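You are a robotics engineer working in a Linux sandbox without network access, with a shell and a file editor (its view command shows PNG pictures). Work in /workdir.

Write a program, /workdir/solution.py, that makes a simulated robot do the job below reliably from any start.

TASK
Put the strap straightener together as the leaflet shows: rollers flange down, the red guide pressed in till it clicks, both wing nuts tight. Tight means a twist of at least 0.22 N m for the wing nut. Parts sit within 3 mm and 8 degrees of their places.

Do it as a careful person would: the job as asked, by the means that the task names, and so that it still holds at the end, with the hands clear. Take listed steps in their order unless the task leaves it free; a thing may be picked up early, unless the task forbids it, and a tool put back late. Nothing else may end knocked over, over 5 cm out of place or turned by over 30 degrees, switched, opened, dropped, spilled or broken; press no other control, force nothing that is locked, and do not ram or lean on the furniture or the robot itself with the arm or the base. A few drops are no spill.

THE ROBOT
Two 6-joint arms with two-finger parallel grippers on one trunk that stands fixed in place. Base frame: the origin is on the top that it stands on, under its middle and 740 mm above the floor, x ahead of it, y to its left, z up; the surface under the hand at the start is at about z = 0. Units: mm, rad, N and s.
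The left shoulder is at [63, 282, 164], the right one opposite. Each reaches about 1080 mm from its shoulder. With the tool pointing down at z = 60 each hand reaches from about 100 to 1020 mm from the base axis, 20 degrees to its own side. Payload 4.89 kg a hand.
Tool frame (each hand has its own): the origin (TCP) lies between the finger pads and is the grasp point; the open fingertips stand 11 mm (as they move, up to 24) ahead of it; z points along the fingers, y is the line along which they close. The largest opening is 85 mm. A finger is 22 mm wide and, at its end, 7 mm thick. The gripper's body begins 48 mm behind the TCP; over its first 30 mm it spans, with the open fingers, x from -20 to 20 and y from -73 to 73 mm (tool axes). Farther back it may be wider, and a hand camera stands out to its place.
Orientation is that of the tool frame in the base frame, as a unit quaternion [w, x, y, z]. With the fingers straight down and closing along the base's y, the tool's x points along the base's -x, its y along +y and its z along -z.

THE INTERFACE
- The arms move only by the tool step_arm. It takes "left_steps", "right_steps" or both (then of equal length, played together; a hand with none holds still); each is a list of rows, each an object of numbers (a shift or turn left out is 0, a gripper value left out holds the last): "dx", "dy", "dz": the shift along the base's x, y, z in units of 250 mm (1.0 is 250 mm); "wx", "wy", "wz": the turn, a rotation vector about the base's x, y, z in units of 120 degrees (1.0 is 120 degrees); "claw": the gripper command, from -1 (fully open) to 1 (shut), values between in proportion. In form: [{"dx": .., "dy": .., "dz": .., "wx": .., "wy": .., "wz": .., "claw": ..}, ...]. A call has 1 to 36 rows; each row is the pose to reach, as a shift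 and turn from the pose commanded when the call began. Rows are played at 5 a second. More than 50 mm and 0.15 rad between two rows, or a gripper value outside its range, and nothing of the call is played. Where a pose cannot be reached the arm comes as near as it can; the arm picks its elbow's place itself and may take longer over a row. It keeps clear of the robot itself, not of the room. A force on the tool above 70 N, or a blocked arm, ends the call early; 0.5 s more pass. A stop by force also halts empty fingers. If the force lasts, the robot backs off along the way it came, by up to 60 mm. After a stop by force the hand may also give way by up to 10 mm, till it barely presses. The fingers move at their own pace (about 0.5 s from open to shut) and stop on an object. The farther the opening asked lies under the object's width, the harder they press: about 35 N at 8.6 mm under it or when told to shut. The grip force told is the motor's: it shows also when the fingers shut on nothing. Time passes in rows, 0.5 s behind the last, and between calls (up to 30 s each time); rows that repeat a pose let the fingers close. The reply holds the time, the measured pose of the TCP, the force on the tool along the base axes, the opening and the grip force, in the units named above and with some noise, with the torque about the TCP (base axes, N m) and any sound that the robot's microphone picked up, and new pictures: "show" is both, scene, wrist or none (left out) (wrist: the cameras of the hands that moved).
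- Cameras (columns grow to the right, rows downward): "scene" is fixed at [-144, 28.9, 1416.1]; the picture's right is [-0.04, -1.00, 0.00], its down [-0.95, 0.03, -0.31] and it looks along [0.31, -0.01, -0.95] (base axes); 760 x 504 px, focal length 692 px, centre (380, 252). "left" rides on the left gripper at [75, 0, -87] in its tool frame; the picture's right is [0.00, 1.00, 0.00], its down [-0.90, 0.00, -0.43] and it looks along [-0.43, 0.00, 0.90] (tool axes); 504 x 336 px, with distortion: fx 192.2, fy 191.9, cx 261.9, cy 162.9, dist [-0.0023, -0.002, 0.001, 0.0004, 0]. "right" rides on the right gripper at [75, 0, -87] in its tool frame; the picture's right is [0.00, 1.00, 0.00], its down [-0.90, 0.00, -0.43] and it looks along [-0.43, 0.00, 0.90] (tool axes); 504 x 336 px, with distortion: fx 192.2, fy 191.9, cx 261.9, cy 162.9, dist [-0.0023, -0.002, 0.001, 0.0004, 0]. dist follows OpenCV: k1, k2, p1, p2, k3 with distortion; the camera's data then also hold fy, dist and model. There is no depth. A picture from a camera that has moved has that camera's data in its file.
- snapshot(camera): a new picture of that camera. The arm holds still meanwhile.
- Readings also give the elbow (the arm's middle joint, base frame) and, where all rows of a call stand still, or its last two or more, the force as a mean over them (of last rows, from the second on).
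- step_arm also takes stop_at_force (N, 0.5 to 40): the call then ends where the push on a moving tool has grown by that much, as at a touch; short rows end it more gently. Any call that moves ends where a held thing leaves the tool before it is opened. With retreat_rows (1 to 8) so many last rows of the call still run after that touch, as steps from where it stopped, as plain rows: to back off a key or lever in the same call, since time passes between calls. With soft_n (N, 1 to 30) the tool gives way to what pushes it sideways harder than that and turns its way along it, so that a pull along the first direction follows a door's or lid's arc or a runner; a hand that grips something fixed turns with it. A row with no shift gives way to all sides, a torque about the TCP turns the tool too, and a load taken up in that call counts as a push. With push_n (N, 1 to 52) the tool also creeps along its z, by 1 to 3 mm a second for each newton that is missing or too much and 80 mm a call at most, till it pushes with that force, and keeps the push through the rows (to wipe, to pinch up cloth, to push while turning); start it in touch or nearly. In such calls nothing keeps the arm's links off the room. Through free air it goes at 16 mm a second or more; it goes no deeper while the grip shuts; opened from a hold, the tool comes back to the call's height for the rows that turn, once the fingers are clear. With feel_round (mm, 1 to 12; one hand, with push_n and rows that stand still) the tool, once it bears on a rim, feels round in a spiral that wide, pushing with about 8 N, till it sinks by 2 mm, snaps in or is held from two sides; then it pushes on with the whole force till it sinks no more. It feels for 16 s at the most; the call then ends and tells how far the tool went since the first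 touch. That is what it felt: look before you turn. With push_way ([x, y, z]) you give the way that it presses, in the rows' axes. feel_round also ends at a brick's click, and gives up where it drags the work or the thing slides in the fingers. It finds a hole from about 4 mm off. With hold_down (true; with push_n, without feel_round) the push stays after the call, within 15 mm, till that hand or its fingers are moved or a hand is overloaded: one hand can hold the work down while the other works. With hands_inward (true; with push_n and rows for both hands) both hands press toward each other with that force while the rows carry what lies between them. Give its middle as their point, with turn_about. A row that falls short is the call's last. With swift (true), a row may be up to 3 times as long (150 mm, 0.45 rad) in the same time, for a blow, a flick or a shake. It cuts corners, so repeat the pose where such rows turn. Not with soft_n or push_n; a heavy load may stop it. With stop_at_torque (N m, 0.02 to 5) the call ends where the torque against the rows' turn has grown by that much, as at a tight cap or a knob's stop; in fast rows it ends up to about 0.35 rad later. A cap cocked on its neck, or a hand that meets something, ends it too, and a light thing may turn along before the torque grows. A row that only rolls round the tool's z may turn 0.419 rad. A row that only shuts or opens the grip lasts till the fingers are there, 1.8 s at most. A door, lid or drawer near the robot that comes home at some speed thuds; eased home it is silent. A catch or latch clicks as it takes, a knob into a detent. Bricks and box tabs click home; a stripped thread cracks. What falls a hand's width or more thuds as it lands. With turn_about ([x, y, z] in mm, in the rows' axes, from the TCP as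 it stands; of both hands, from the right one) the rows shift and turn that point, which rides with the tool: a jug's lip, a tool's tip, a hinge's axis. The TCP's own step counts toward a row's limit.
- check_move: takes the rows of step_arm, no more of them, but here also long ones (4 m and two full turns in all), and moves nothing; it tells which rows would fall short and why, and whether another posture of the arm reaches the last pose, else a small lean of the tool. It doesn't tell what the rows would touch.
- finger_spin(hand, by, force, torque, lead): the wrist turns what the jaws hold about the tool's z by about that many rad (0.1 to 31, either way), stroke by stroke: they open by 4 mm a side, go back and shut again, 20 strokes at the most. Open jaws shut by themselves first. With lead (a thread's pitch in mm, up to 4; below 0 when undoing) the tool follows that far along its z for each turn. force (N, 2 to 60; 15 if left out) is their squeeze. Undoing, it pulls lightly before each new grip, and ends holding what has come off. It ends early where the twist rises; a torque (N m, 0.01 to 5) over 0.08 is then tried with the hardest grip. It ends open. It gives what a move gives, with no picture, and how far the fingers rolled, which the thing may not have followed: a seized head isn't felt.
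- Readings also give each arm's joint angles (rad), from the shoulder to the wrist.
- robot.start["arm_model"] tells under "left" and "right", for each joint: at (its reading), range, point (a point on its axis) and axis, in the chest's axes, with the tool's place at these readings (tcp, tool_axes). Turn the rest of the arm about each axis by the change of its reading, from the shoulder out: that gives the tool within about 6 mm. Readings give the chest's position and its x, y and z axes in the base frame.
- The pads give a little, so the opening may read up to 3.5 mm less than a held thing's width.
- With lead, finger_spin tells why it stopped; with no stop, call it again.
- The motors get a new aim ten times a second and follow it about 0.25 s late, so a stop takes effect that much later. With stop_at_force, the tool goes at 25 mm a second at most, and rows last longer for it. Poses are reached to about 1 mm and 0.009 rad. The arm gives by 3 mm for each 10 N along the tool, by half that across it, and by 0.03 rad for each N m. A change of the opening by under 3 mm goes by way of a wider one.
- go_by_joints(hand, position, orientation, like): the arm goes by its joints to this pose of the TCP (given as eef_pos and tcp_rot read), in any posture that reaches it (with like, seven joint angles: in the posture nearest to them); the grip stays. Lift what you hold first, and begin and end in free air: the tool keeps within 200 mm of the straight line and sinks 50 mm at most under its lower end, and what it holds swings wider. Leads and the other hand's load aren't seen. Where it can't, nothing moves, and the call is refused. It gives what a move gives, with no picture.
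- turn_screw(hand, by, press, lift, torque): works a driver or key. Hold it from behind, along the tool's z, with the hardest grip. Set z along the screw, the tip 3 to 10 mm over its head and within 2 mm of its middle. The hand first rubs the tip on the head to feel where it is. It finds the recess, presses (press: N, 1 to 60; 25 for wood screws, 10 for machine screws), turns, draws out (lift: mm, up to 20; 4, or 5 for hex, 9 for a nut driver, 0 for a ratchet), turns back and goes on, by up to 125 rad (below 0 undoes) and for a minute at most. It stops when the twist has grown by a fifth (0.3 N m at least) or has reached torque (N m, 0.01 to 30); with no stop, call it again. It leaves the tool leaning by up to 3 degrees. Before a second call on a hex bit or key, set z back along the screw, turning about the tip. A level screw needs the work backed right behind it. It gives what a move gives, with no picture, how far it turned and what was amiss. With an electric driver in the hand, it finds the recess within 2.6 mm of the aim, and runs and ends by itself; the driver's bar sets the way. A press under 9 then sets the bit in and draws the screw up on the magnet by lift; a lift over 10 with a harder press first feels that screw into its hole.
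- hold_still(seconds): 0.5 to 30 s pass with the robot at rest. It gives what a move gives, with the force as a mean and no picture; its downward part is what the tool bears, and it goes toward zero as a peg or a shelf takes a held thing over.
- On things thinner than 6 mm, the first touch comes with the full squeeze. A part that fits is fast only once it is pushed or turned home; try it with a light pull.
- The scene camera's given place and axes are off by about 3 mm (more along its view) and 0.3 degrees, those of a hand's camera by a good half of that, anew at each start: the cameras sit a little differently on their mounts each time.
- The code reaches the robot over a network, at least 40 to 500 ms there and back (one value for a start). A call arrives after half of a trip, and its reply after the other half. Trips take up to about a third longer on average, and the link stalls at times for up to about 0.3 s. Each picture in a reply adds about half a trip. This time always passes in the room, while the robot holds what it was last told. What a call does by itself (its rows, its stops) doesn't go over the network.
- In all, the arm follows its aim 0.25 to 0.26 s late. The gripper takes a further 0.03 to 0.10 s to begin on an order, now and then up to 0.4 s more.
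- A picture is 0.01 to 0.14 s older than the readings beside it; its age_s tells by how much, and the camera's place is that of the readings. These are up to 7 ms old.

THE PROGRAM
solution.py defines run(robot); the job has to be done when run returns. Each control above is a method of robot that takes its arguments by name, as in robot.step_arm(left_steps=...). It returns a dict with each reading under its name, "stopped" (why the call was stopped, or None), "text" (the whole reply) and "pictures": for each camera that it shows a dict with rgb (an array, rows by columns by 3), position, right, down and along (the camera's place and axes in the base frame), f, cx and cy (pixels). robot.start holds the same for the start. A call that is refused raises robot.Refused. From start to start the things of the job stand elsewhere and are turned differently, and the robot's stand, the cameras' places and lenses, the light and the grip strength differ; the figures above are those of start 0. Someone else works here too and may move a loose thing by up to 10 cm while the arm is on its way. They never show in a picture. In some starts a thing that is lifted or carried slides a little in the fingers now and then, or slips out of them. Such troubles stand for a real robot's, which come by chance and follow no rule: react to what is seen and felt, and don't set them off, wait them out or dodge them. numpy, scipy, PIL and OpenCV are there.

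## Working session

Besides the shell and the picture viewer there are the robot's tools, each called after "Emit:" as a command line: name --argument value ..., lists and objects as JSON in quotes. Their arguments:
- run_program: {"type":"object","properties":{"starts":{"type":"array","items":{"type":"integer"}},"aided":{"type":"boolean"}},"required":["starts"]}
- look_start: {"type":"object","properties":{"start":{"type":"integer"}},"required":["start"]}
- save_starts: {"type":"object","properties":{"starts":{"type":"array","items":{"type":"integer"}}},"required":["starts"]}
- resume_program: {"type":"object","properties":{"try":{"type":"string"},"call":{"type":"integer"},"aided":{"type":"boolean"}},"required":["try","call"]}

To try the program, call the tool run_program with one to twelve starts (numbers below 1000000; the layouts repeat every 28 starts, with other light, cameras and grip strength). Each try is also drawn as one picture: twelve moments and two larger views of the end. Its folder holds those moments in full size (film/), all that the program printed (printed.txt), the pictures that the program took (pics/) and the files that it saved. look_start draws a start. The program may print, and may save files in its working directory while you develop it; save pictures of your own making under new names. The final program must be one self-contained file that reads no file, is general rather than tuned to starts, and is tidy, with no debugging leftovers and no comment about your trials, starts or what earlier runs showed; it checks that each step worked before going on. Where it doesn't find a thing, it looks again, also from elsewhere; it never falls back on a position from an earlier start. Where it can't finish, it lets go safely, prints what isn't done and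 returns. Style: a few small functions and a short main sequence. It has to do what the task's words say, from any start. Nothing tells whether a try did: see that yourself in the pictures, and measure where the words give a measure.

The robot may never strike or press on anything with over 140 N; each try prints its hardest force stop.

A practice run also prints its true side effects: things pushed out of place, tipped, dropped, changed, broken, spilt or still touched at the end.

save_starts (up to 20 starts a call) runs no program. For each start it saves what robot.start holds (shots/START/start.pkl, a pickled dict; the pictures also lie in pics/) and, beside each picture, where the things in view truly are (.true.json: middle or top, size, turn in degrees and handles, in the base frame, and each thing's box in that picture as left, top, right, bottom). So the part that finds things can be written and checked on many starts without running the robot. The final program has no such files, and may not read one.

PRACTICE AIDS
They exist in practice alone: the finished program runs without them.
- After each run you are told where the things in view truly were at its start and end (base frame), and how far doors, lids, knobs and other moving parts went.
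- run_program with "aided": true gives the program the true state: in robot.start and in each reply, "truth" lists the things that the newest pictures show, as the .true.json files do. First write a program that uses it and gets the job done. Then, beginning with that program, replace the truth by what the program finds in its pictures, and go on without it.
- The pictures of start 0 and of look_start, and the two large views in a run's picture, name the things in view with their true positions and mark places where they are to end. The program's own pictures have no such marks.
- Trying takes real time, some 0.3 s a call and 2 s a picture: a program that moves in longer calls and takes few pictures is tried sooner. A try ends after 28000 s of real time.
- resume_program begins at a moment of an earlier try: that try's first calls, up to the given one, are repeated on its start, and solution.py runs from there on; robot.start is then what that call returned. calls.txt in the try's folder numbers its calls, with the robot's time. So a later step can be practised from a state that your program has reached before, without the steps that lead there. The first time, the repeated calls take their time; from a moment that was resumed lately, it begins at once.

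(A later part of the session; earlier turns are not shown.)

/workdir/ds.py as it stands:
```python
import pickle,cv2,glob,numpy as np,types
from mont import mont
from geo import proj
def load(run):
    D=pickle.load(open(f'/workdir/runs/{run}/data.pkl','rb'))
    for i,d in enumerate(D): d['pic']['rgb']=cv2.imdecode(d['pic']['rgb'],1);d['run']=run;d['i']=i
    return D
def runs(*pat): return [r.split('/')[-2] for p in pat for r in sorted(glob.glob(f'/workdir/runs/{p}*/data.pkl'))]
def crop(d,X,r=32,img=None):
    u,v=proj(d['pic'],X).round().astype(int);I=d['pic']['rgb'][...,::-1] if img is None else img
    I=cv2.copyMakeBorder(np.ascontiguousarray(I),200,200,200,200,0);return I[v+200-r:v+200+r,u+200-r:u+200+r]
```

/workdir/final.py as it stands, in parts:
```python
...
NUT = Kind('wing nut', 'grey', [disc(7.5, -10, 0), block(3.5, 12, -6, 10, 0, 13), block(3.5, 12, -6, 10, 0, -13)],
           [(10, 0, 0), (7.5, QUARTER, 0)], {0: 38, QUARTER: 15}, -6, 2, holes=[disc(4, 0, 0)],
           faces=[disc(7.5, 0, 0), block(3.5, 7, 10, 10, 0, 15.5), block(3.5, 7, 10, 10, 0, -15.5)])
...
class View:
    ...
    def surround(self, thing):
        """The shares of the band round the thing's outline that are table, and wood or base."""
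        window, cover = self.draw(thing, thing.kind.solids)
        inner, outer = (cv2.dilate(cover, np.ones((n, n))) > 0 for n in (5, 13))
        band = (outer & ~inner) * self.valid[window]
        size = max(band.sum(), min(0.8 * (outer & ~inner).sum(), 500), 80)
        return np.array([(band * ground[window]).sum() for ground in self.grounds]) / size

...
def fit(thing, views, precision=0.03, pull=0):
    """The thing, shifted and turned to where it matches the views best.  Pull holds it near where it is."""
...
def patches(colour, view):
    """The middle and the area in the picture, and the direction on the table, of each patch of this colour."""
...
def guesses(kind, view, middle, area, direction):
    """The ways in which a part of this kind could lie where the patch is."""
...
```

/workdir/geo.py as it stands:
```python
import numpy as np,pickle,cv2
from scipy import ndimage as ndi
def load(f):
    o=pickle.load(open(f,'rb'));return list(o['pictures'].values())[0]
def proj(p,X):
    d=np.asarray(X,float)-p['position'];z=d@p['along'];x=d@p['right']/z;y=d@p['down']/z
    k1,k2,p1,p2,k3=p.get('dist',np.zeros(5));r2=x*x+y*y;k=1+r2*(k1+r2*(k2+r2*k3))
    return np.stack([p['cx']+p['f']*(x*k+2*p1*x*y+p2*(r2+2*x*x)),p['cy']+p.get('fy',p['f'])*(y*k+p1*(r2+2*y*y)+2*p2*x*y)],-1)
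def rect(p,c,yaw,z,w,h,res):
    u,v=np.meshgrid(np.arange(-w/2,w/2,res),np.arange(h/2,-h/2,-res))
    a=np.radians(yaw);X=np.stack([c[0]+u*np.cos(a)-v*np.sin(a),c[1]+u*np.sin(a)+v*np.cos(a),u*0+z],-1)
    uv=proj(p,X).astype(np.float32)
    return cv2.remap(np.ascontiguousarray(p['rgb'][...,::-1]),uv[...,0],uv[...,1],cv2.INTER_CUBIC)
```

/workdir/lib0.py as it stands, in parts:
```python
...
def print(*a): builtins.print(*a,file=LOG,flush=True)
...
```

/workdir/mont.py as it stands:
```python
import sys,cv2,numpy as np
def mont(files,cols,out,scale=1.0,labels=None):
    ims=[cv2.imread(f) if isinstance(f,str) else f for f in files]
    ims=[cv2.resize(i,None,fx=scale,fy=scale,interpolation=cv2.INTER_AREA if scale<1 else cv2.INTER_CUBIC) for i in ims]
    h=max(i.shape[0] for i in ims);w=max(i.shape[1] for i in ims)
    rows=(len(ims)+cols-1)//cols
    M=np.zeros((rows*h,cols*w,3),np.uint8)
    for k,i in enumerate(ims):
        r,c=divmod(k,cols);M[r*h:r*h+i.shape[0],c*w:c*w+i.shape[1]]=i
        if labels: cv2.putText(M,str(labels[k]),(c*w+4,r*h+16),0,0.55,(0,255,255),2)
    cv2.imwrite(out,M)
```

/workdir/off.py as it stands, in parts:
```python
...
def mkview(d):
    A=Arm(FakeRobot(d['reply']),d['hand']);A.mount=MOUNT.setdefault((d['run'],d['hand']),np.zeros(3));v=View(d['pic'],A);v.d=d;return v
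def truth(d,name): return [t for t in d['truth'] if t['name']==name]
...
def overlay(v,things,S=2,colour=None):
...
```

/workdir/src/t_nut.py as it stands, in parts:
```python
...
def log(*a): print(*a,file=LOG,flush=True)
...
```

```bash
cd /workdir && nproc; uptime; cat > sm <<'E'
#!/bin/bash
# troubles of a run, compactly
for d in runs/$1*; do echo "== $d $(grep -c PIC $d/log.txt) pics, $(tail -1 $d/log.txt|cut -c1-30)"; grep -E "TROUBLE|RELAY|CALIB|TRACK False" $d/log.txt | sed 's/; the commanded pose.*//; s/TROUBLE/!/' | cut -c1-${3:-170} | head -${2:-12}; done
E
chmod +x sm; ./sm 020 9; echo; grep -vE "sweep|comb|TRACK True|insert|grip/step|FINE" runs/020_start15/log.txt | head -75 | cut -c1-250
```

```text
2
 07:01:29 up  4:05,  0 users,  load average: 0.00, 0.00, 0.12
== runs/020_start0 300 pics, 1965.9 END
  29.7 CALIB left 0.84 [-1.2  0.7  1.2] [250.9, -42.7, 0.0, -93.0, 0.0]
 214.7 CALIB right 0.88 [-1.2 -0.5 -0.4] [251.6, -42.2, 0.0, -92.8, 0.0]
 519.0 ! pick_up/refind the part is not where it was seen
 975.9 ! tighten the nut does not come tight
1057.1 ! tighten the nut does not come tight
1175.8 ! pick_up/find the part is not to be seen
1301.2 PLAN win(164,660,52 y344 t90 s0) 0.62 left RELAY [148.7, 664.6, 67.3, -15.7, 56.2] [290.0, 165.6, 26.0, 270.0, -33.8] w 38 crowd 64 checks 85
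1317.6 ! pick_up/refind the part is not where it was seen
1439.2 ! pick_up/find the part is not to be seen
== runs/020_start13 262 pics, 2078.5 END
  35.1 CALIB left 0.87 [ 0.6  0.5 -1.1] [249.4, -78.1, 0.0, -86.0, 0.0]
 513.9 ! insert/travel/go stopped in row 18 (left hand): the held thing left the tool
 986.0 ! tighten the nut does not come tight
1065.9 ! tighten the nut does not come tight
1082.6 PLAN win(311,39,8 y135 t90 s0) 0.49 left RELAY [322.7, 27.6, 22.3, -45.2, -56.2] [372.6, -81.5, 26.0, 300.0, 33.8] w 38 crowd 40 checks 8
1093.5 PLAN win(309,41,8 y134 t90 s0) 0.47 left RELAY [320.5, 29.3, 22.3, -45.5, -56.2] [372.6, -81.5, 26.0, 300.0, 33.8] w 38 crowd 49 checks 3
1103.8 ! pick_up/go stopped in row 4 (left hand): the force on the tool changed by as much as was asked
1144.0 PLAN win(312,38,8 y136 t90 s0) 0.55 left RELAY [323.8, 27.2, 22.3, -43.8, -56.2] [307.2, -267.0, 26.0, 330.0, 33.8] w 38 crowd 38 checks 12
1157.2 PLAN win(310,41,8 y134 t90 s0) 0.49 left RELAY [321.1, 29.3, 22.3, -46.2, -56.2] [307.2, -267.0, 26.0, 330.0, 33.8] w 38 crowd 47 checks 3
== runs/020_start15 273 pics, 1624.0 END
  31.6 CALIB left 0.86 [ 0.8  1.3 -1.8] [251.0, 571.0, 0.0, -87.8, 0.0]
 203.6 ! pick_up/refind the part is not where it was seen
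 206.2 PLAN axl(229,579,4 y92 t90 s0) 0.36 left RELAY [229.6, 574.4, 27.8, 92.2, -11.2] [290.0, 848.5, 27.8, 90.0, -11.2] w 8 crowd 75 checks 20
 215.4 ! pick_up/refind the part is not where it was seen
 305.4 ! pick_up/refind the part is not where it was seen
 352.2 PLAN ora(257,405,10 y-7 t180 s0) 0.76 left RELAY [270.1, 394.8, 29.5, -36.5, -45.0] [304.8, 785.2, 34.4, 30.0, 40.4] w 31 crowd 0 checks 3
 386.4 PLAN ora(316,794,16 y33 t95 s0) 0.70 left RELAY [301.9, 784.4, 35.6, 32.6, 33.8] [290.0, 814.5, 26.1, 90.0, -60.8] w 31 crowd 0 checks 10
 397.3 ! pick_up/refind the part is not where it was seen
 411.4 PLAN ora(316,793,16 y32 t95 s0) 0.74 left RELAY [301.4, 784.2, 35.6, 31.6, 33.8] [307.8, 783.5, 26.1, 330.0, -60.8] w 31 crowd 0 checks 19
== runs/020_start9 318 pics, 2439.0 END
  35.0 CALIB left 0.91 [-0.1 -1.1  0.1] [137.1, -41.5, 0.0, -83.2, 0.0]
 325.8 ! pick_up the part has gone
 481.2 CALIB right 0.86 [ 1.2  1.1 -0. ] [138.0, -42.1, 0.0, -83.4, 0.0]
 715.0 PLAN gui(296,-264,16 y-83 t180 s0) 0.66 right RELAY [293.5, -246.8, 36.9, -82.8, 45.0] [300.2, -105.8, 24.1, 300.0, -45.0] w 22 crowd 1 checks 4
 724.0 ! pick_up/refind the part is not where it was seen
 865.0 ! pick_up/refind the part is not where it was seen
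1100.8 ! tighten the nut does not come tight
1318.1 ! pick_up/find the part is not to be seen
1487.6 PLAN win(161,653,52 y336 t90 s0) 0.51 left RELAY [146.5, 660.0, 67.3, -24.0, 56.2] [282.6, -70.0, 26.0, 240.0, -33.8] w 38 crowd 48 checks 81

  11.9 PIC 0 find_base/looks/look [329.3, 100.6, 400.2, -89.8, 0.0]
  15.4 PIC 1 find_base/looks/look [331.0, 499.2, 399.7, -89.9, -0.0]
  18.6 PIC 2 find_base/calibrate/looks/look [262.4, 554.9, 170.9, -88.1, -0.2]
  22.9 PIC 3 find_base/calibrate/looks/look [290.5, 586.1, 128.6, 2.6, 0.1]
  27.3 PIC 4 find_base/calibrate/looks/look [261.8, 612.6, 170.6, 92.3, 0.2]
  31.6 PIC 5 find_base/calibrate/looks/look [230.2, 583.0, 130.4, 182.2, -0.1]
  31.6 CALIB left 0.86 [ 0.8  1.3 -1.8] [251.0, 571.0, 0.0, -87.8, 0.0]
  31.6 THINGS
  31.6 THINGS
  56.9 THINGS ora(259,403,10 y29 t0 s0) 0.78 cov(394,493,17 y-87 t0 s0) 0.69 whi(367,811,10 y38 t0 s0) 0.69 axl(107,685,28 y10 t0 s0) 0.80 axl(116,656,28 y118 t0 s0) 0.77 axl(90,741,28 y-150 t0 s0) 0.73 whi(183,849,10 y-22 t0 s0) 0.65 whi(148,931,10 
  56.9 PLAN axl(116,656,28 y118 t0 s0) 0.77 left seat [115.7, 661.2, 53.8, 87.7, -11.2] [251.1, 631.1, 55.8, 62.2, -11.2] w 8 crowd 4 checks 41
  75.2 PIC 14 pick_up/refind/look [116.7, 671.1, 124.1, 87.5, -11.4]
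  75.2 PLAN axl(114,656,28 y43 t0 s0) 0.78 left seat [114.5, 660.4, 53.8, 88.3, -11.2] [251.1, 631.1, 55.8, 62.2, -11.2] w 8 crowd 4 checks 4
  78.1 PIC 15 pick_up/look [114.6, 667.4, 79.4, 88.4, -11.0]
 106.4 PIC 17 look [247.8, 629.0, 124.7, 61.7, -10.4]
 106.4 PLAN axl(106,684,28 y85 t0 s0) 0.77 left seat [106.0, 688.9, 53.8, 84.9, -11.2] [275.0, 604.7, 55.8, 107.3, -11.2] w 8 crowd 4 checks 4
 110.5 PIC 18 pick_up/refind/look [107.4, 704.6, 122.9, 84.8, -11.4]
 110.5 PLAN axl(105,684,28 y-3 t0 s0) 0.84 left seat [104.4, 689.0, 53.8, 101.6, -11.2] [275.0, 604.7, 55.8, 107.3, -11.2] w 8 crowd 5 checks 3
 114.1 PIC 19 pick_up/look [102.8, 693.1, 78.5, 101.8, -11.4]
 134.4 PIC 21 look [274.9, 603.5, 124.0, 106.9, -11.7]
 134.4 PLAN axl(97,713,28 y89 t0 s0) 0.78 left seat [96.9, 717.3, 53.8, 88.7, -11.2] [253.5, 575.1, 55.8, 62.2, -11.2] w 8 crowd 5 checks 4
 139.0 PIC 22 pick_up/refind/look [97.9, 733.0, 124.4, 88.6, -11.4]
 139.0 PLAN axl(97,713,28 y-41 t0 s0) 0.82 left seat [96.4, 718.1, 53.8, 93.7, -11.2] [253.5, 575.1, 55.8, 62.2, -11.2] w 8 crowd 5 checks 3
 142.1 PIC 23 pick_up/look [96.6, 723.8, 79.5, 93.9, -11.5]
 161.2 PIC 25 look [252.6, 575.7, 125.9, 62.3, -12.2]
 161.2 PLAN axl(88,742,28 y95 t0 s0) 0.82 left seat [88.6, 746.6, 53.8, 79.8, -11.2] [283.2, 544.2, 55.8, 2.2, -11.2] w 8 crowd 6 checks 4
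 166.1 PIC 26 pick_up/refind/look [91.7, 759.7, 121.4, 79.7, -11.2]
 166.1 PLAN axl(87,742,28 y-38 t0 s0) 0.82 left seat [88.0, 746.3, 53.8, 81.7, -11.2] [283.2, 544.2, 55.8, 2.2, -11.2] w 8 crowd 6 checks 3
 169.1 PIC 27 pick_up/look [88.0, 753.6, 80.5, 81.6, -11.4]
 197.0 PIC 29 look [281.0, 544.0, 125.0, 2.0, -10.6]
 197.0 PLAN axl(121,1195,49 y99 t90 s0) 0.52 left seat [125.2, 1171.4, 70.5, 98.9, 45.0] [246.2, 535.1, 54.0, 107.2, -45.0] w 8 crowd 22 checks 4
 203.6 PIC 30 pick_up/refind/look [131.3, 1122.0, 120.3, 98.8, 44.8]
 203.6 TROUBLE pick_up/refind the part is not where it was seen
 206.2 PIC 31 look_round/scan/looks/look [132.8, 1121.9, 200.4, 98.8, 44.8]
 206.2 THINGS axl(229,579,4 y92 t90 s0) 0.36 ora(259,403,10 y29 t0 s0) 0.78 cov(394,493,17 y-87 t0 s0) 0.69 whi(367,811,10 y38 t0 s0) 0.69 whi(183,849,10 y-22 t0 s0) 0.65 whi(148,931,10 y96 t0 s0) 0.65 gui(271,246,16 y-3 t0 s0) 0.66 spa(435,337,11 y-
 206.2 THINGS axl(229,579,4 y92 t90 s0) 0.36 ora(259,403,10 y29 t0 s0) 0.78 cov(394,493,17 y-87 t0 s0) 0.69 whi(367,811,10 y38 t0 s0) 0.69 whi(183,849,10 y-22 t0 s0) 0.65 whi(148,931,10 y96 t0 s0) 0.65 gui(271,246,16 y-3 t0 s0) 0.66 spa(435,337,11 y-
 206.2 PLAN axl(229,579,4 y92 t90 s0) 0.36 left RELAY [229.6, 574.4, 27.8, 92.2, -11.2] [290.0, 848.5, 27.8, 90.0, -11.2] w 8 crowd 75 checks 20
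 215.4 PIC 32 pick_up/refind/look [228.0, 588.1, 98.0, 92.2, -11.4]
 215.4 TROUBLE pick_up/refind the part is not where it was seen
 219.4 PIC 33 look_round/scan/looks/look [228.0, 588.2, 200.6, 92.2, -11.0]
 219.4 THINGS cov(394,493,17 y273 t0 s0) 0.72 ora(258,405,10 y114 t0 s0) 0.74 win(181,612,10 y94 t0 s0) 0.65 whi(367,811,10 y38 t0 s0) 0.69 whi(183,849,10 y-22 t0 s0) 0.65 whi(148,931,10 y96 t0 s0) 0.65 gui(271,246,16 y-3 t0 s0) 0.66 spa(435,337,11 y
 219.4 THINGS cov(394,493,17 y273 t0 s0) 0.72 ora(258,405,10 y114 t0 s0) 0.74 win(181,612,10 y94 t0 s0) 0.65 whi(367,811,10 y38 t0 s0) 0.69 whi(183,849,10 y-22 t0 s0) 0.65 whi(148,931,10 y96 t0 s0) 0.65 gui(271,246,16 y-3 t0 s0) 0.66 spa(435,337,11 y
 254.4 THINGS ora(258,403,10 y-79 t0 s0) 0.78 whi(367,811,10 y35 t0 s0) 0.69 cov(394,493,17 y-87 t0 s0) 0.67 whi(183,849,10 y-1 t0 s0) 0.66 gui(271,245,16 y-3 t0 s0) 0.67 whi(147,932,10 y19 t0 s0) 0.67 ora(12,298,10 y-133 t0 s0) 0.78 win(253,326,10 y
 254.4 PLAN axl(81,770,28 y-168 t0 s0) 0.63 left seat [80.9, 774.6, 53.8, 87.0, -11.2] [255.3, 518.8, 55.8, 62.2, -11.2] w 8 crowd 6 checks 34
 274.7 PIC 43 pick_up/refind/look [83.5, 787.0, 121.6, 87.1, -11.3]
 274.7 PLAN axl(78,770,28 y110 t0 s0) 0.79 left seat [78.1, 774.9, 53.8, 95.0, -11.2] [255.3, 518.8, 55.8, 62.2, -11.2] w 8 crowd 6 checks 4
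 277.9 PIC 44 pick_up/look [77.6, 780.1, 80.3, 95.3, -11.5]
 299.7 PIC 46 look [254.2, 519.1, 125.0, 62.1, -12.1]
 299.7 PLAN whi(485,626,10 y94 t0 s0) 0.52 left seat [482.2, 629.6, 31.1, 123.6, -11.2] [248.6, 630.6, 49.1, 92.0, -11.2] w 31 crowd 9 checks 4
 305.4 PIC 47 pick_up/refind/look [474.9, 640.8, 99.7, 123.6, -11.3]
 305.4 TROUBLE pick_up/refind the part is not where it was seen
 309.2 PIC 48 look_round/scan/looks/look [476.2, 640.4, 199.4, 123.6, -11.3]
 309.2 THINGS cov(394,494,17 y273 t0 s0) 0.75 ora(260,406,10 y48 t0 s0) 0.79 whi(367,811,10 y35 t0 s0) 0.69 whi(183,849,10 y-1 t0 s0) 0.66 gui(271,245,16 y-3 t0 s0) 0.67 whi(147,932,10 y19 t0 s0) 0.67 ora(12,298,10 y-133 t0 s0) 0.78 win(253,326,10 y3
 309.2 PLAN whi(367,811,10 y35 t0 s0) 0.69 left seat [367.2, 811.0, 31.6, 124.9, 0.0] [248.6, 627.1, 49.6, 137.0, 0.0] w 31 crowd 4 checks 10
 315.4 PIC 49 pick_up/refind/look [367.4, 809.4, 103.0, 125.0, -0.0]
 315.4 PLAN whi(366,811,10 y86 t0 s0) 0.64 left seat [366.2, 810.7, 31.6, 85.7, 0.0] [248.6, 627.1, 49.6, 92.0, 0.0] w 31 crowd 4 checks 3
 320.7 PIC 50 pick_up/look [365.2, 813.4, 57.3, 85.5, 0.2]
 345.8 PIC 52 look [248.1, 625.6, 123.4, 92.8, 1.2]
 345.8 PLAN ora(260,406,10 y48 t0 s0) 0.79 left seat [264.5, 405.8, 31.1, 2.6, -11.2] [281.1, 598.9, 49.1, -12.9, -11.2] w 31 crowd 3 checks 4
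 352.2 PIC 53 pick_up/refind/look [276.8, 407.0, 101.8, 2.4, -10.9]
 352.2 PLAN ora(257,405,10 y-7 t180 s0) 0.76 left RELAY [270.1, 394.8, 29.5, -36.5, -45.0] [304.8, 785.2, 34.4, 30.0, 40.4] w 31 crowd 0 checks 3
 358.0 PIC 54 pick_up/look [285.6, 383.0, 47.3, -36.6, -45.3]
 372.6 l set_down/go/step {'stop_at_force': 3} [304.1, 784.8, 39.1] w 30.9 F [0.7, 0.2, 0.6] stopped in row 4 (left hand): the force on the tool changed by as much as was asked; the commanded pose now lies on the row's line, as far along as the tool 
 376.7 PIC 55 look_round/scan/looks/look [303.9, 784.4, 198.8, 30.1, 40.6]
 381.8 PIC 56 look_round/scan/looks/look [263.6, 685.0, 200.7, -90.0, -0.2]
 384.1 PIC 57 look_round/scan/looks/look [334.4, 582.9, 199.5, -90.0, -0.2]
 386.4 PIC 58 look_round/scan/looks/look [262.2, 484.6, 201.0, -90.0, 0.1]
 386.4 THINGS cov(393,492,17 y-87 t0 s0) 0.71 ora(316,794,16 y33 t95 s0) 0.70 win(181,612,10 y274 t0 s0) 0.61 win(253,328,10 y34 t0 s0) 0.54 gui(271,234,7 y90 t90 s0) 0.52 whi(183,849,10 y-1 t0 s0) 0.66 whi(147,932,10 y19 t0 s0) 0.67 ora(12,298,10 y-
 386.4 PLAN ora(316,794,16 y33 t95 s0) 0.70 left RELAY [301.9, 784.4, 35.6, 32.6, 33.8] [290.0, 814.5, 26.1, 90.0, -60.8] w 31 crowd 0 checks 10
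 397.3 PIC 59 pick_up/refind/look [271.6, 764.0, 92.5, 32.5, 33.8]
 397.3 TROUBLE pick_up/refind the part is not where it was seen
 401.5 PIC 60 look_round/scan/looks/look [272.3, 763.6, 200.5, 32.9, 33.8]
 406.6 PIC 61 look_round/scan/looks/look [261.9, 683.9, 200.1, -89.8, -0.0]
 409.0 PIC 62 look_round/scan/looks/look [334.8, 584.5, 199.9, -89.8, 0.1]
 411.4 PIC 63 look_round/scan/looks/look [263.3, 483.7, 200.8, -90.2, -0.1]
```

```bash
cd /workdir && grep -B4 -A8 -m1 TROUBLE runs/020_start0/log.txt | cut -c1-230; echo; grep -B5 -A7 -m1 TROUBLE runs/020_start9/log.txt | cut -c1-230;echo;  awk '$1>850 && $1<900' runs/020_start9/log.txt | cut -c1-230; echo; awk '$1>500 && $1<550' runs/020_start13/log.txt | cut -c1-230
```

```text
 513.1 PIC 53 look [274.7, -70.7, 125.6, 117.6, 0.5]
 513.1 TRACK True 0.8 [251.9, -42.5, 0.0, -93.0, 0.0]
 513.1 PLAN whi(551,156,10 y168 t0 s0) 0.70 right seat [550.5, 156.1, 31.6, 78.0, 0.0] [249.0, -98.5, 49.6, 42.0, 0.0] w 31 crowd 8 checks 8
 519.0 PIC 54 pick_up/refind/look [549.9, 155.4, 101.7, 78.1, -0.0]
 519.0 TROUBLE pick_up/refind the part is not where it was seen
 523.1 PIC 55 look_round/scan/looks/look [549.6, 154.3, 199.8, 78.1, 0.0]
 526.8 PIC 56 look_round/scan/looks/look [266.4, -133.7, 198.5, 89.8, -0.2]
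 529.2 PIC 57 look_round/scan/looks/look [336.1, -27.0, 202.6, 89.8, -0.2]
 531.4 PIC 58 look_round/scan/looks/look [266.3, 69.0, 198.5, 90.3, 0.1]
 531.4 THINGS cov(369,-47,17 y272 t0 s0) 0.77 spa(149,-156,11 y-15 t0 s0) 0.74 gui(439,-66,16 y201 t0 s0) 0.72 win(387,-223,10 y51 t0 s0) 0.75 win(231,-255,10 y122 t0 s0) 0.74 spa(91,-219,11 y13 t0 s0) 0.74 whi(553,157,10 y65 t0 s
 531.4 TRACK True 0.77 [251.9, -42.4, 0.0, -93.0, 0.0]
 531.4 PLAN whi(553,157,10 y65 t0 s0) 0.71 right seat [553.1, 156.8, 31.6, -70.5, 0.0] [248.9, -98.4, 49.6, 42.0, 0.0] w 31 crowd 3 checks 7
 546.6 PIC 59 pick_up/refind/look [554.0, 157.1, 101.0, -70.2, -0.3]

 312.5 PLAN whi(324,139,10 y-102 t0 s0) 0.78 left seat [323.5, 138.6, 31.6, -42.4, 0.0] [130.4, 13.9, 49.6, -83.2, 0.0] w 31 crowd 3 checks 4
 320.1 PIC 32 pick_up/refind/look [323.6, 138.4, 102.7, -42.5, -0.5]
 320.1 PLAN whi(324,139,10 y-40 t0 s0) 0.79 left seat [324.3, 139.3, 31.6, -40.4, 0.0] [130.4, 13.9, 49.6, -83.2, 0.0] w 31 crowd 3 checks 3
 325.8 PIC 33 pick_up/look [324.1, 138.3, 58.1, -40.5, 0.1]
 325.8 FINE whi(324,139,10 y-40 t0 s0) -0.00 [0.01 0.05 0.  ]
 325.8 TROUBLE pick_up the part has gone
 332.3 PIC 34 look_round/scan/looks/look [324.8, 140.5, 198.6, -40.5, 0.1]
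 336.6 PIC 35 look_round/scan/looks/look [229.1, 74.2, 201.0, -89.8, -0.0]
 340.2 PIC 36 look_round/scan/looks/look [301.6, -28.7, 200.5, -89.8, 0.2]
 344.0 PIC 37 look_round/scan/looks/look [228.4, -130.9, 199.3, -90.3, -0.4]
 344.0 THINGS ora(281,9,10 y-96 t0 s0) 0.81 cov(376,-60,17 y-88 t0 s0) 0.77 whi(239,135,10 y-83 t0 s0) 0.78 spa(357,-198,11 y138 t0 s0) 0.67 win(35,-157,10 y217 t0 s0) 0.69 spa(241,-238,11 y-85 t0 s0) 0.64 gui(296,-264,16 y-83 t18
 344.0 TRACK True 0.83 [136.5, -41.8, 0.0, -83.1, 0.0]
 344.0 PLAN whi(239,135,10 y-83 t0 s0) 0.78 left seat [239.1, 135.4, 31.6, -68.1, 0.0] [129.8, 13.8, 49.6, -83.1, 0.0] w 31 crowd 3 checks 7

 854.4 r insert/press/step {'push_n': 10, 'feel_round': 4} [154.3, -39.8, 58.2] w 54.5 F [0.1, 0.5, -1.4] stopped in row 4 (right hand): it sank and bears again, or is held from two sides;  the right tool went since the first touc
 858.0 PIC 82 look [153.9, -39.1, 124.5, 96.6, 0.1]
 858.0 TRACK True 0.74 [137.8, -41.6, 0.0, -83.2, 0.0]
 858.0 PLAN win(36,-157,10 y97 t0 s0) 0.51 right seat [36.2, -157.1, 26.7, 97.5, 0.0] [159.6, 49.6, 80.7, 96.8, 0.0] w 38 crowd 6 checks 4
 865.0 PIC 83 pick_up/refind/look [38.6, -158.4, 97.3, 97.5, 0.2]
 865.0 TROUBLE pick_up/refind the part is not where it was seen
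 871.4 PIC 84 look_round/scan/looks/look [34.5, -157.6, 199.3, 97.5, 0.3]
 875.2 PIC 85 look_round/scan/looks/look [231.4, -126.9, 200.5, 90.0, -0.2]
 878.9 PIC 86 look_round/scan/looks/look [300.8, -27.6, 200.4, 90.0, -0.0]
 882.6 PIC 87 look_round/scan/looks/look [230.6, 70.2, 199.5, 90.0, -0.0]
 882.6 THINGS win(23,-240,10 y74 t0 s0) 0.64 win(36,-157,10 y215 t0 s0) 0.57 axl(-60,198,49 y-49 t90 s0) 0.63 whi(158,660,56 y40 t0 s0) 0.58 cov(557,54,17 y-171 t0 s0) 0.40 cov(569,51,3 y-174 t0 s0) 0.40 axl(178,621,28 y-48 t0 s0)
 882.6 TRACK True 0.65 [137.6, -41.6, 0.0, -83.2, 0.0]

 506.9 l pick_up/grip/step {} [24.9, 178.7, 29.9] w 31.5 F [-0.2, 0.1, -0.2]  T [0.01, 0.04, 0.02]
 513.9 l insert/travel/go/step {} [200.6, -57.8, 125.2] w 0.0 F [0.5, 0.6, -0.9] stopped in row 18 (left hand): the held thing left the tool;  heard: thud T [-0.03, -0.01, -0.03]
 513.9 TROUBLE insert/travel/go stopped in row 18 (left hand): the held thing left the tool; the commanded pose is now the measured one
 517.2 PIC 50 look_round/scan/looks/look [200.3, -57.8, 199.8, 31.4, -11.3]
 523.5 PIC 51 look_round/scan/looks/look [261.5, 36.0, 200.2, -89.6, -0.2]
 527.0 PIC 52 look_round/scan/looks/look [331.1, -64.4, 199.4, -90.2, -0.0]
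 530.5 PIC 53 look_round/scan/looks/look [261.9, -164.5, 199.6, -90.2, -0.0]
 530.5 THINGS cov(370,36,17 y-88 t0 s0) 0.78 whi(151,6,10 y-81 t0 s0) 0.72 gui(248,-317,16 y15 t0 s0) 0.73 win(446,52,10 y49 t0 s0) 0.69 win(290,-272,10 y168 t0 s0) 0.71 spa(393,-133,11 y162 t0 s0) 0.66 spa(407,-174,11 y155 t0 s0)
 530.5 TRACK True 0.81 [249.3, -78.2, 0.0, -86.1, 0.0]
 530.5 PLAN whi(151,6,10 y-81 t0 s0) 0.72 left seat [150.5, 6.2, 31.6, -95.5, 0.0] [253.2, -134.0, 49.6, 228.9, 0.0] w 31 crowd 3 checks 8
 542.0 PIC 54 pick_up/refind/look [152.2, 5.5, 103.2, -95.5, -0.2]
 542.0 PLAN whi(151,6,10 y-97 t0 s0) 0.76 left seat [150.9, 6.1, 31.6, -97.1, 0.0] [253.2, -134.0, 49.6, 228.9, 0.0] w 31 crowd 3 checks 3
 547.2 PIC 55 pick_up/look [150.7, 5.4, 56.8, -96.8, -0.2]
 547.2 FINE whi(151,6,10 y-97 t0 s0) 0.74 [-0.35 -0.02  0.  ]
```

```bash
cd /workdir && python3 - <<'E'
import ds,cv2,numpy as np
D={s:ds.load('020_start%d'%s) for s in (0,9,15)}
ims=[cv2.resize(D[s][i]['pic']['rgb'][40:260,110:410,::-1],None,fx=2,fy=2,interpolation=cv2.INTER_CUBIC) for s,i in ((0,54),(9,83),(15,53),(15,59),(15,47),(15,30))]
cv2.imwrite('v/a.png',np.vstack([np.hstack(ims[:3]),np.hstack(ims[3:])]))
E
```

```text
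(no output)
```

View /workdir/v/a.png

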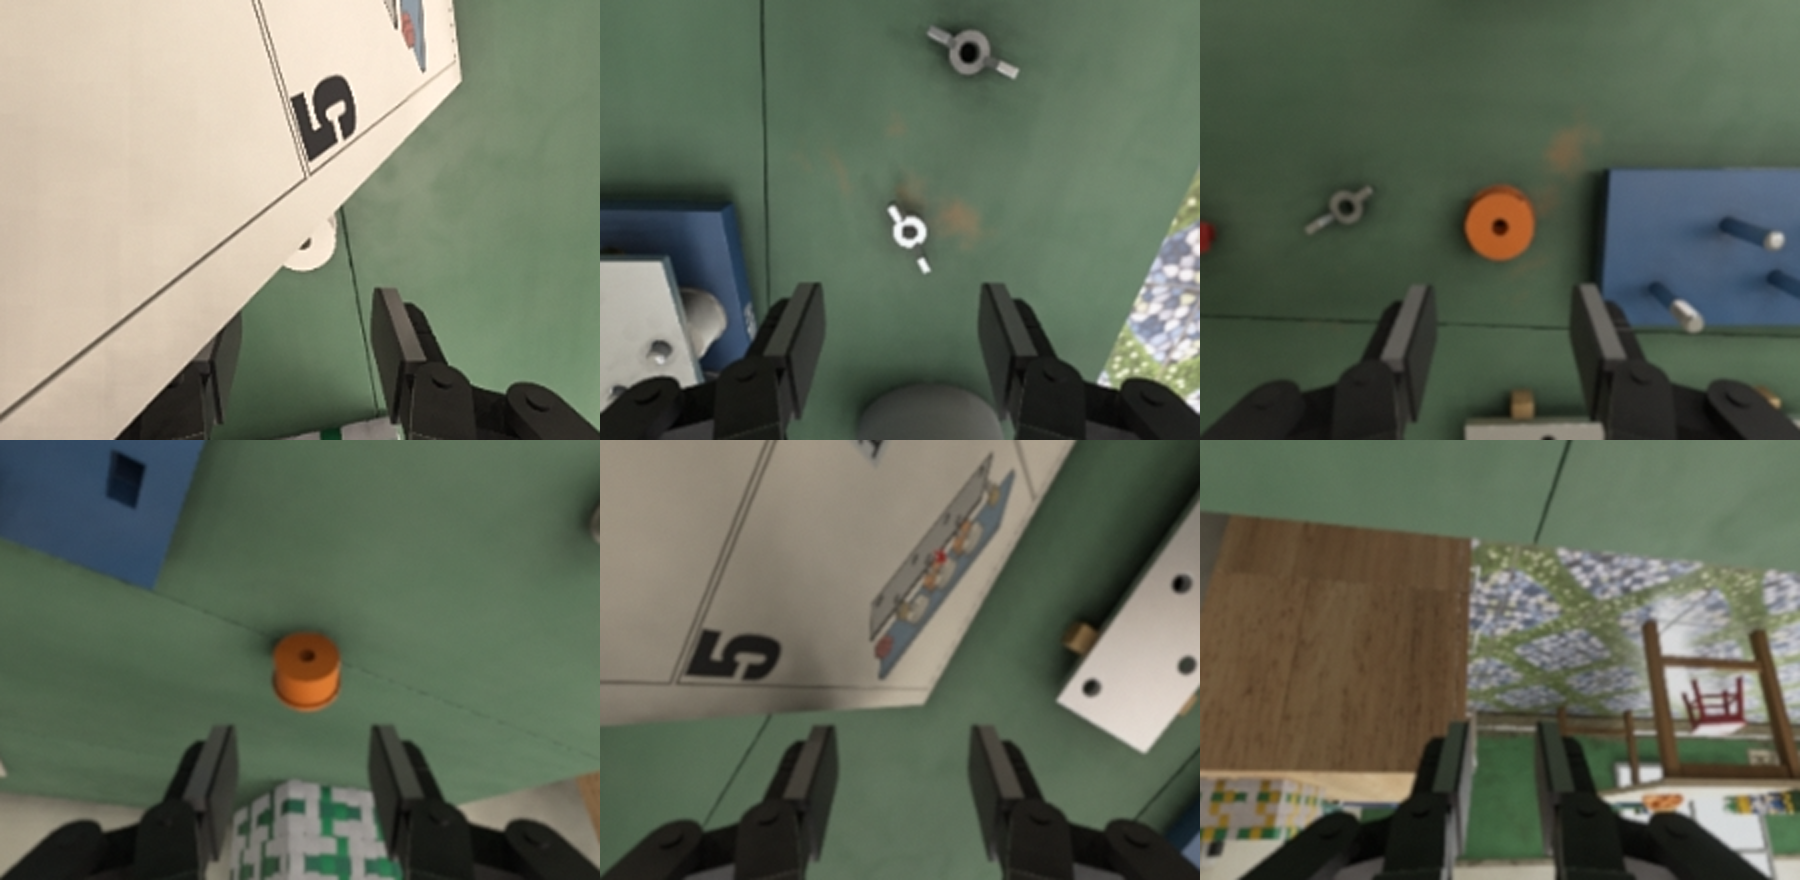

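```bash
cd /workdir && python3 - <<'E'
import json,glob,numpy as np
seen=set()
for d in sorted(glob.glob('shots/*'),key=lambda p:int(p.split('/')[-1])):
    s=int(d.split('/')[-1])
    if s%28 in seen: continue
    seen.add(s%28)
    T={}
    for f in glob.glob(d+'/**/*.true.json',recursive=True):
        j=json.load(open(f));j=j if isinstance(j,list) else j.get('things',j)
        for t in j: T[t['name'],tuple(t.get('centre',t.get('top',[0])))]=t
    L=[t for t in T.values() if t['name']=='leaflet'];P=[t for t in T.values() if t['name'] in('roller','brass spacer','wing nut','strap guide','cover plate') and t['centre'][0]>430]
    print(s,[(t['centre'],t['size'],t['yaw'],t.get('tilt')) for t in L if t['centre'][1]>-500][:1],[(t['name'][:3],*map(int,t['centre'][:2])) for t in P])
E
```

```text
0 [([581.0, -100.0, 133.0], [420.0, 193.0, 265.0], -86.0, 0)] [('rol', 551, 156), ('str', 438, -66)]
1 [] [('rol', 474, 241)]
2 [([586.0, -30.0, 133.0], [420.0, 193.0, 265.0], -93.0, 0)] [('str', 441, -132)]
3 [] [('rol', 464, 58), ('rol', 449, 253)]
4 [([595.0, -37.0, 133.0], [420.0, 193.0, 265.0], -90.0, 0)] [('rol', 443, 203)]
5 [([629.0, 41.0, 133.0], [420.0, 193.0, 265.0], -90.0, 0)] [('rol', 454, 210)]
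6 [] [('rol', 455, 43), ('rol', 459, -42)]
7 [([606.0, -18.0, 133.0], [420.0, 193.0, 265.0], -84.0, 0)] [('rol', 431, 277), ('win', 448, -42)]
8 [] []
9 [] []
10 [([602.0, -173.0, 133.0], [420.0, 193.0, 265.0], -90.0, 0)] [('rol', 463, -8)]
11 [([553.0, -40.0, 133.0], [420.0, 193.0, 265.0], -85.0, 0)] []
12 [([621.0, 39.0, 133.0], [420.0, 193.0, 265.0], -90.0, 0)] [('win', 440, -116)]
13 [] [('win', 447, 52)]
14 [([549.0, 6.0, 133.0], [420.0, 193.0, 265.0], -91.0, 0)] []
15 [] [('bra', 434, 338)]
16 [([566.0, -86.0, 133.0], [420.0, 193.0, 265.0], -86.0, 0)] [('rol', 439, -357)]
17 [([575.0, -162.0, 133.0], [420.0, 193.0, 265.0], -91.0, 0)] []
18 [] []
19 [] [('bra', 450, 23)]
20 [] [('rol', 472, 94)]
21 [([609.0, 0.0, 133.0], [420.0, 193.0, 265.0], -85.0, 0)] [('bra', 432, -135)]
22 [] [('str', 453, -274)]
23 [] [('rol', 473, 121), ('bra', 476, -204)]
24 [([618.0, -32.0, 133.0], [420.0, 193.0, 265.0], -90.0, 0)] [('rol', 475, -124), ('win', 444, 40)]
25 [([595.0, -127.0, 133.0], [420.0, 193.0, 265.0], -93.0, 0)] []
26 [] [('rol', 502, 197)]
27 [([615.0, -39.0, 133.0], [420.0, 193.0, 265.0], -89.0, 0)] [('rol', 458, -65), ('bra', 483, -216)]
```

View /workdir/runs/020_start0/film.png

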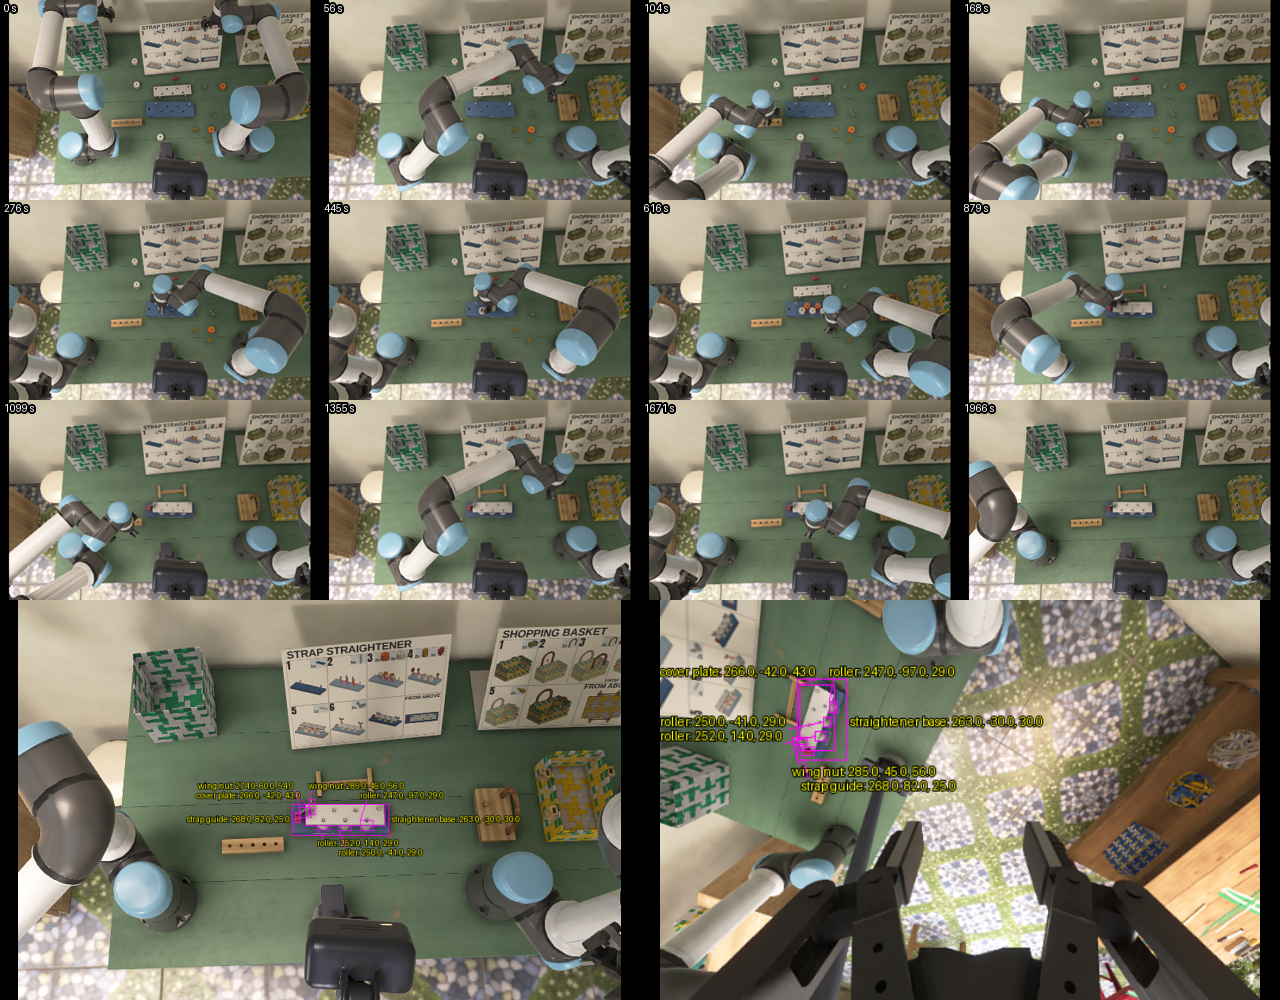

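```bash
cd /workdir && sed -i "s/A.mount=MOUNT.setdefault((d\['run'\],d\['hand'\]),np.zeros(3));/A.mount=d['mount'].copy() if 'mount' in d else MOUNT.setdefault((d['run'],d['hand']),np.zeros(3));/" off.py && cat > t14.py <<'E'
from off import *
D=ds.load('020_start9');d=D[83];v=mkview(d);print(truth(d,'wing nut'))
T=[]
for p in patches('grey',v):
    if abs(p[0][0]-262)>40 or abs(p[0][1]-160)>40: continue
    print(p)
    for g in guesses(NUT,v,*p):
        f=fit(g,[v],.2);print('   ',g.pose.round(1),f.pose.round(1),round(f.score,2),v.surround(f).round(2));T.append(f)
ims=[overlay(v,T[:1],4,c)[400:850,800:1300] for c in (None,'grey','table','wood')]
cv2.imwrite('v/a.png',np.hstack(ims))
E
python3 t14.py | cut -c1-300
```

```text
[{'name': 'wing nut', 'centre': [36.0, -157.0, 10.0], 'size': [38.0, 15.0, 20.0], 'yaw': -55.0, 'tilt': 0, 'foot_top_z': [0.0, 20.0]}, {'name': 'wing nut', 'centre': [23.0, -239.0, 10.0], 'size': [38.0, 15.0, 20.0], 'yaw': 164.0, 'tilt': 0, 'foot_top_z': [0.0, 20.0]}]
(array([267.0195599 , 155.19315403]), np.int32(409), np.float64(2.154901157698055))
    [  33.7 -158.5   10.     3.7    0. ] [  36.2 -157.6   10.     3.8    0. ] 0.48 [0.73 0.05]
    [  33.7 -158.5   10.     3.5    0. ] [  36.2 -157.7   10.     3.8    0. ] 0.48 [0.73 0.05]
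    [  33.5 -157.4    7.5    6.9    1.6] [  31.6 -153.5    7.5    6.9    1.6] 0.24 [0.72 0.05]
    [  33.5 -157.4    7.5    7.7    1.6] [  35.5 -157.8    7.5    7.8    1.6] 0.17 [0.6  0.12]
    [  35.1 -166.1   28.     3.7    0. ] [  37.1 -165.3   28.     3.7    0. ] 0.42 [0.77 0.02]
    [  35.1 -166.1   28.     4.     0. ] [  37.1 -165.6   28.     3.7    0. ] 0.42 [0.78 0.03]
    [  34.9 -165.1   25.5    6.9    1.6] [  32.3 -161.3   25.5    6.9    1.6] 0.2 [0.71 0.04]
    [  34.9 -165.1   25.5    6.1    1.6] [  31.3 -163.9   25.5    6.1    1.6] 0.18 [0.65 0.09]
    [  37.2 -177.6   55.     2.7    0. ] [  39.1 -177.9   55.     2.6    0. ] 0.21 [0.73 0.1 ]
    [  37.2 -177.6   55.     3.2    0. ] [  39.2 -177.8   55.     3.1    0. ] 0.21 [0.81 0.03]
    [  37.  -176.6   52.5    6.1    1.6] [  35.1 -173.4   52.5    5.9    1.6] 0.16 [0.77 0.05]
    [  37.  -176.6   52.5    6.9    1.6] [  35.9 -177.5   52.5    6.9    1.6] 0.13 [0.78 0.05]
```

View /workdir/v/a.png

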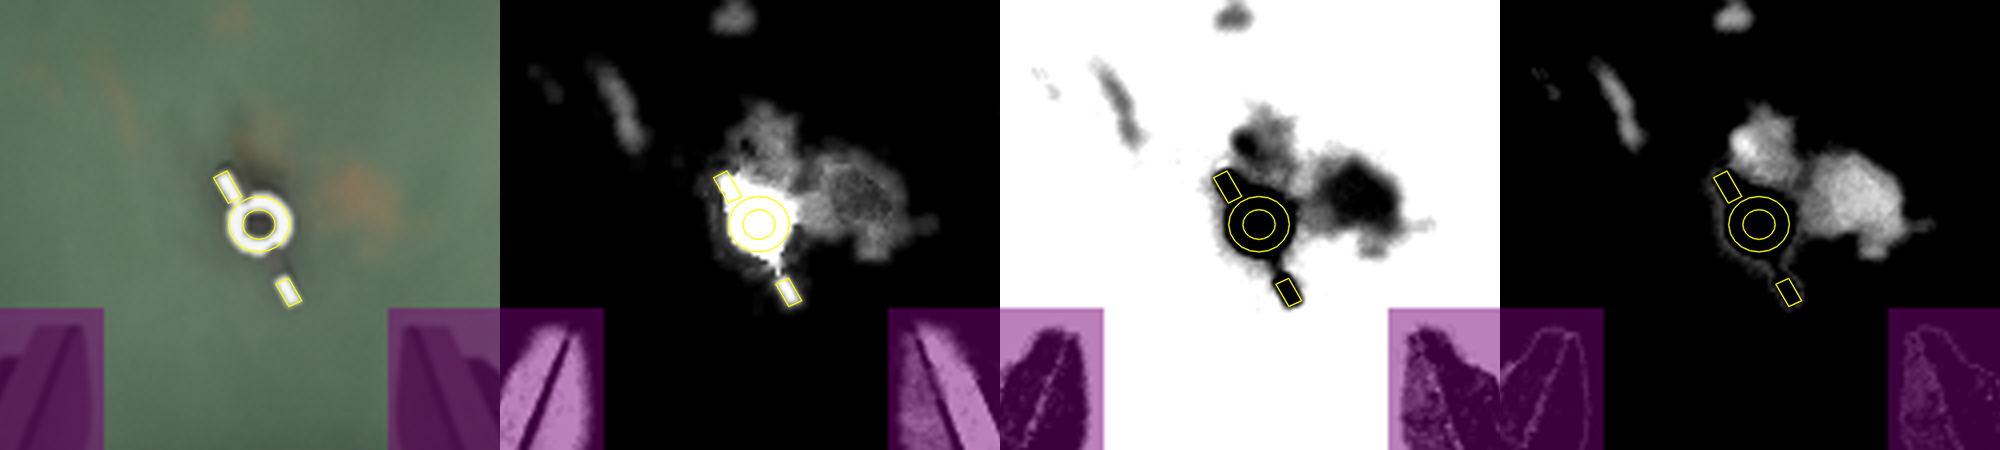

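```bash
cd /workdir && grep -h "pick_up/grip/step" runs/020*/log.txt runs/019*/log.txt | grep -oE " w [0-9.]+" | awk '$2>28 && $2<35 {print $2}' | sort -n | uniq -c | awk '{printf "%s:%s ",$2,$1}'; echo; cat t4.py t10.py | cut -c1-330
```

```text
29.4:2 29.5:4 29.7:3 29.8:3 29.9:1 30.0:2 30.2:2 30.3:1 30.4:5 30.5:6 30.6:1 30.7:2 30.8:2 30.9:4 31.0:2 31.2:3 31.3:5 31.4:3 31.5:7 31.6:8 31.7:4 31.8:10 31.9:2 32.0:8 32.1:4 32.2:2 32.3:1 
from off import *
import sys,pickle
NM={'axle':'axle','roller':'roller','brass spacer':'spacer','strap guide':'guide','cover plate':'cover','wing nut':'wing nut'}
def desc(t): return '%s(%.0f,%.0f,%.0f)t%.0f %.2f s%.2f'%(t.kind.name[:3],*t.pose[:3],np.degrees(t.pose[4]),t.score,sur(t))
def sur(t): return max(v.surround(t).sum() for v in V)
def report(things,T):
    out=[];used=set();sc=[]
    for n,c,yaw in T:
        m=[t for t in things if NM[n] in t.kind.name and np.linalg.norm(t.pose[:2]-c[:2])<10]
        if m:
            used.add(m[0]);sc.append(m[0].score)
            if m[0].pose[4] or abs(m[0].pose[2]-c[2])>2 or np.linalg.norm(m[0].pose[:2]-c[:2])>3 or m[0].score<.5: out.append('ODD '+desc(m[0]))
        else: out.append('MISS %s %s'%(n,c[:2]))
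    print('  ',len(sc),'min %.2f sur %.2f'%(min(sc),min(sur(t) for t in used)),' | '.join(out),'FALSE',[desc(t) for t in things if t not in used and t.score>.47])
def alltruth(S):
    T={}
    for d in S:
        for t in d['truth']:
            if t['name'] in NM and (t['centre'][2]<20 or t['centre'][2]==28) and not any(k[0]==t['name'] and np.linalg.norm(np.subtract(k[1],t['centre']))<8 for k in T): T[t['name'],tuple(t['centre'])]=t['yaw']
    return sorted((n,c,y) for (n,c),y in T.items())
M=pickle.load(open('mounts.pkl','rb'))
if __name__=='__main__':
  for r in ds.runs(*sys.argv[1:]):
    D=ds.load(r);S=[d for d in D if d['tag']=='survey/look'];MOUNT[r,'left']=M[r][0];b=Thing(BASE,M[r][1])
    V=[mkview(d).without([Thing(POSTS,b.pose)]) for d in S if 190<d['reply']['left_eef_pos'][2]<300]
    t0=time.time();things=detect(PARTS,V);print(r,round(time.time()-t0,1),end='');report(things,[t for t in alltruth(D) if t[0]=='axle' or t[1][2]<20])
from off import *
import sys,pickle,collections
M=pickle.load(open('mounts.pkl','rb'))
K={'axle':[AXLE],'roller':[ORANGE,WHITE],'brass spacer':[SPACER],'strap guide':[GUIDE],'cover plate':[COVER],'wing nut':[NUT]}
R=collections.defaultdict(list)
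for r in ds.runs(*sys.argv[1:]):
    D=ds.load(r);MOUNT[r,'left']=M[r][0]
    for d in D:
        if not d['tag'].endswith('pick_up/refind/look'): continue
        v=mkview(d);aim=to_world(v.arm.pose,[0,0,-92]);T=[t for t in d['truth'] if t['name'] in K and np.linalg.norm(t['centre']-aim)<20]
        if not T: continue
        t=T[0];c=np.array(t['centre']);f=[x for x in detect(K[t['name']],[v]) if np.linalg.norm(x.pose[:2]-c[:2])<15]
        if not f: print('MISS',r,d['i'],t['name']);continue
        x=f[0]
        if x.pose[4] or abs(x.pose[2]-c[2])>2: print('WRONG',r,d['i'],x.kind.name,x.pose[2],x.pose[4].round(1),round(x.score,2));continue
        alt=max([fit(Thing(x.kind,np.r_[x.pose[:2],h,x.pose[3]+k*np.pi/4,tl],sp),[v],.1).score for h,tl,sp in x.kind.rests[1:] for k in range(8 if 1<tl<2 else 1)])
        e=to_local(v.arm.pose*[0,0,0,1,0],x.pose[:3]-c)
        dy=np.degrees(wrap((x.pose[3]-np.radians(t['yaw']+90*(x.kind is NUT)))*2)/2) if x.kind.turns<3 else 0
        R[x.kind.name].append((x.score,alt/x.score,*(e[:2] if d['hand']=='left' else [np.nan]*2),dy))
np.set_printoptions(precision=2,suppress=True)
for k,a in R.items():
    a=np.array(a);print(k,len(a),'score min %.2f med %.2f'%(a[:,0].min(),np.median(a[:,0])),'alt max %.2f med %.2f'%(a[:,1].max(),np.median(a[:,1])),'err',np.nanmean(a[:,2:],0),np.nanstd(a[:,2:],0),np.nanmax(abs(a[:,2:]),0))
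```

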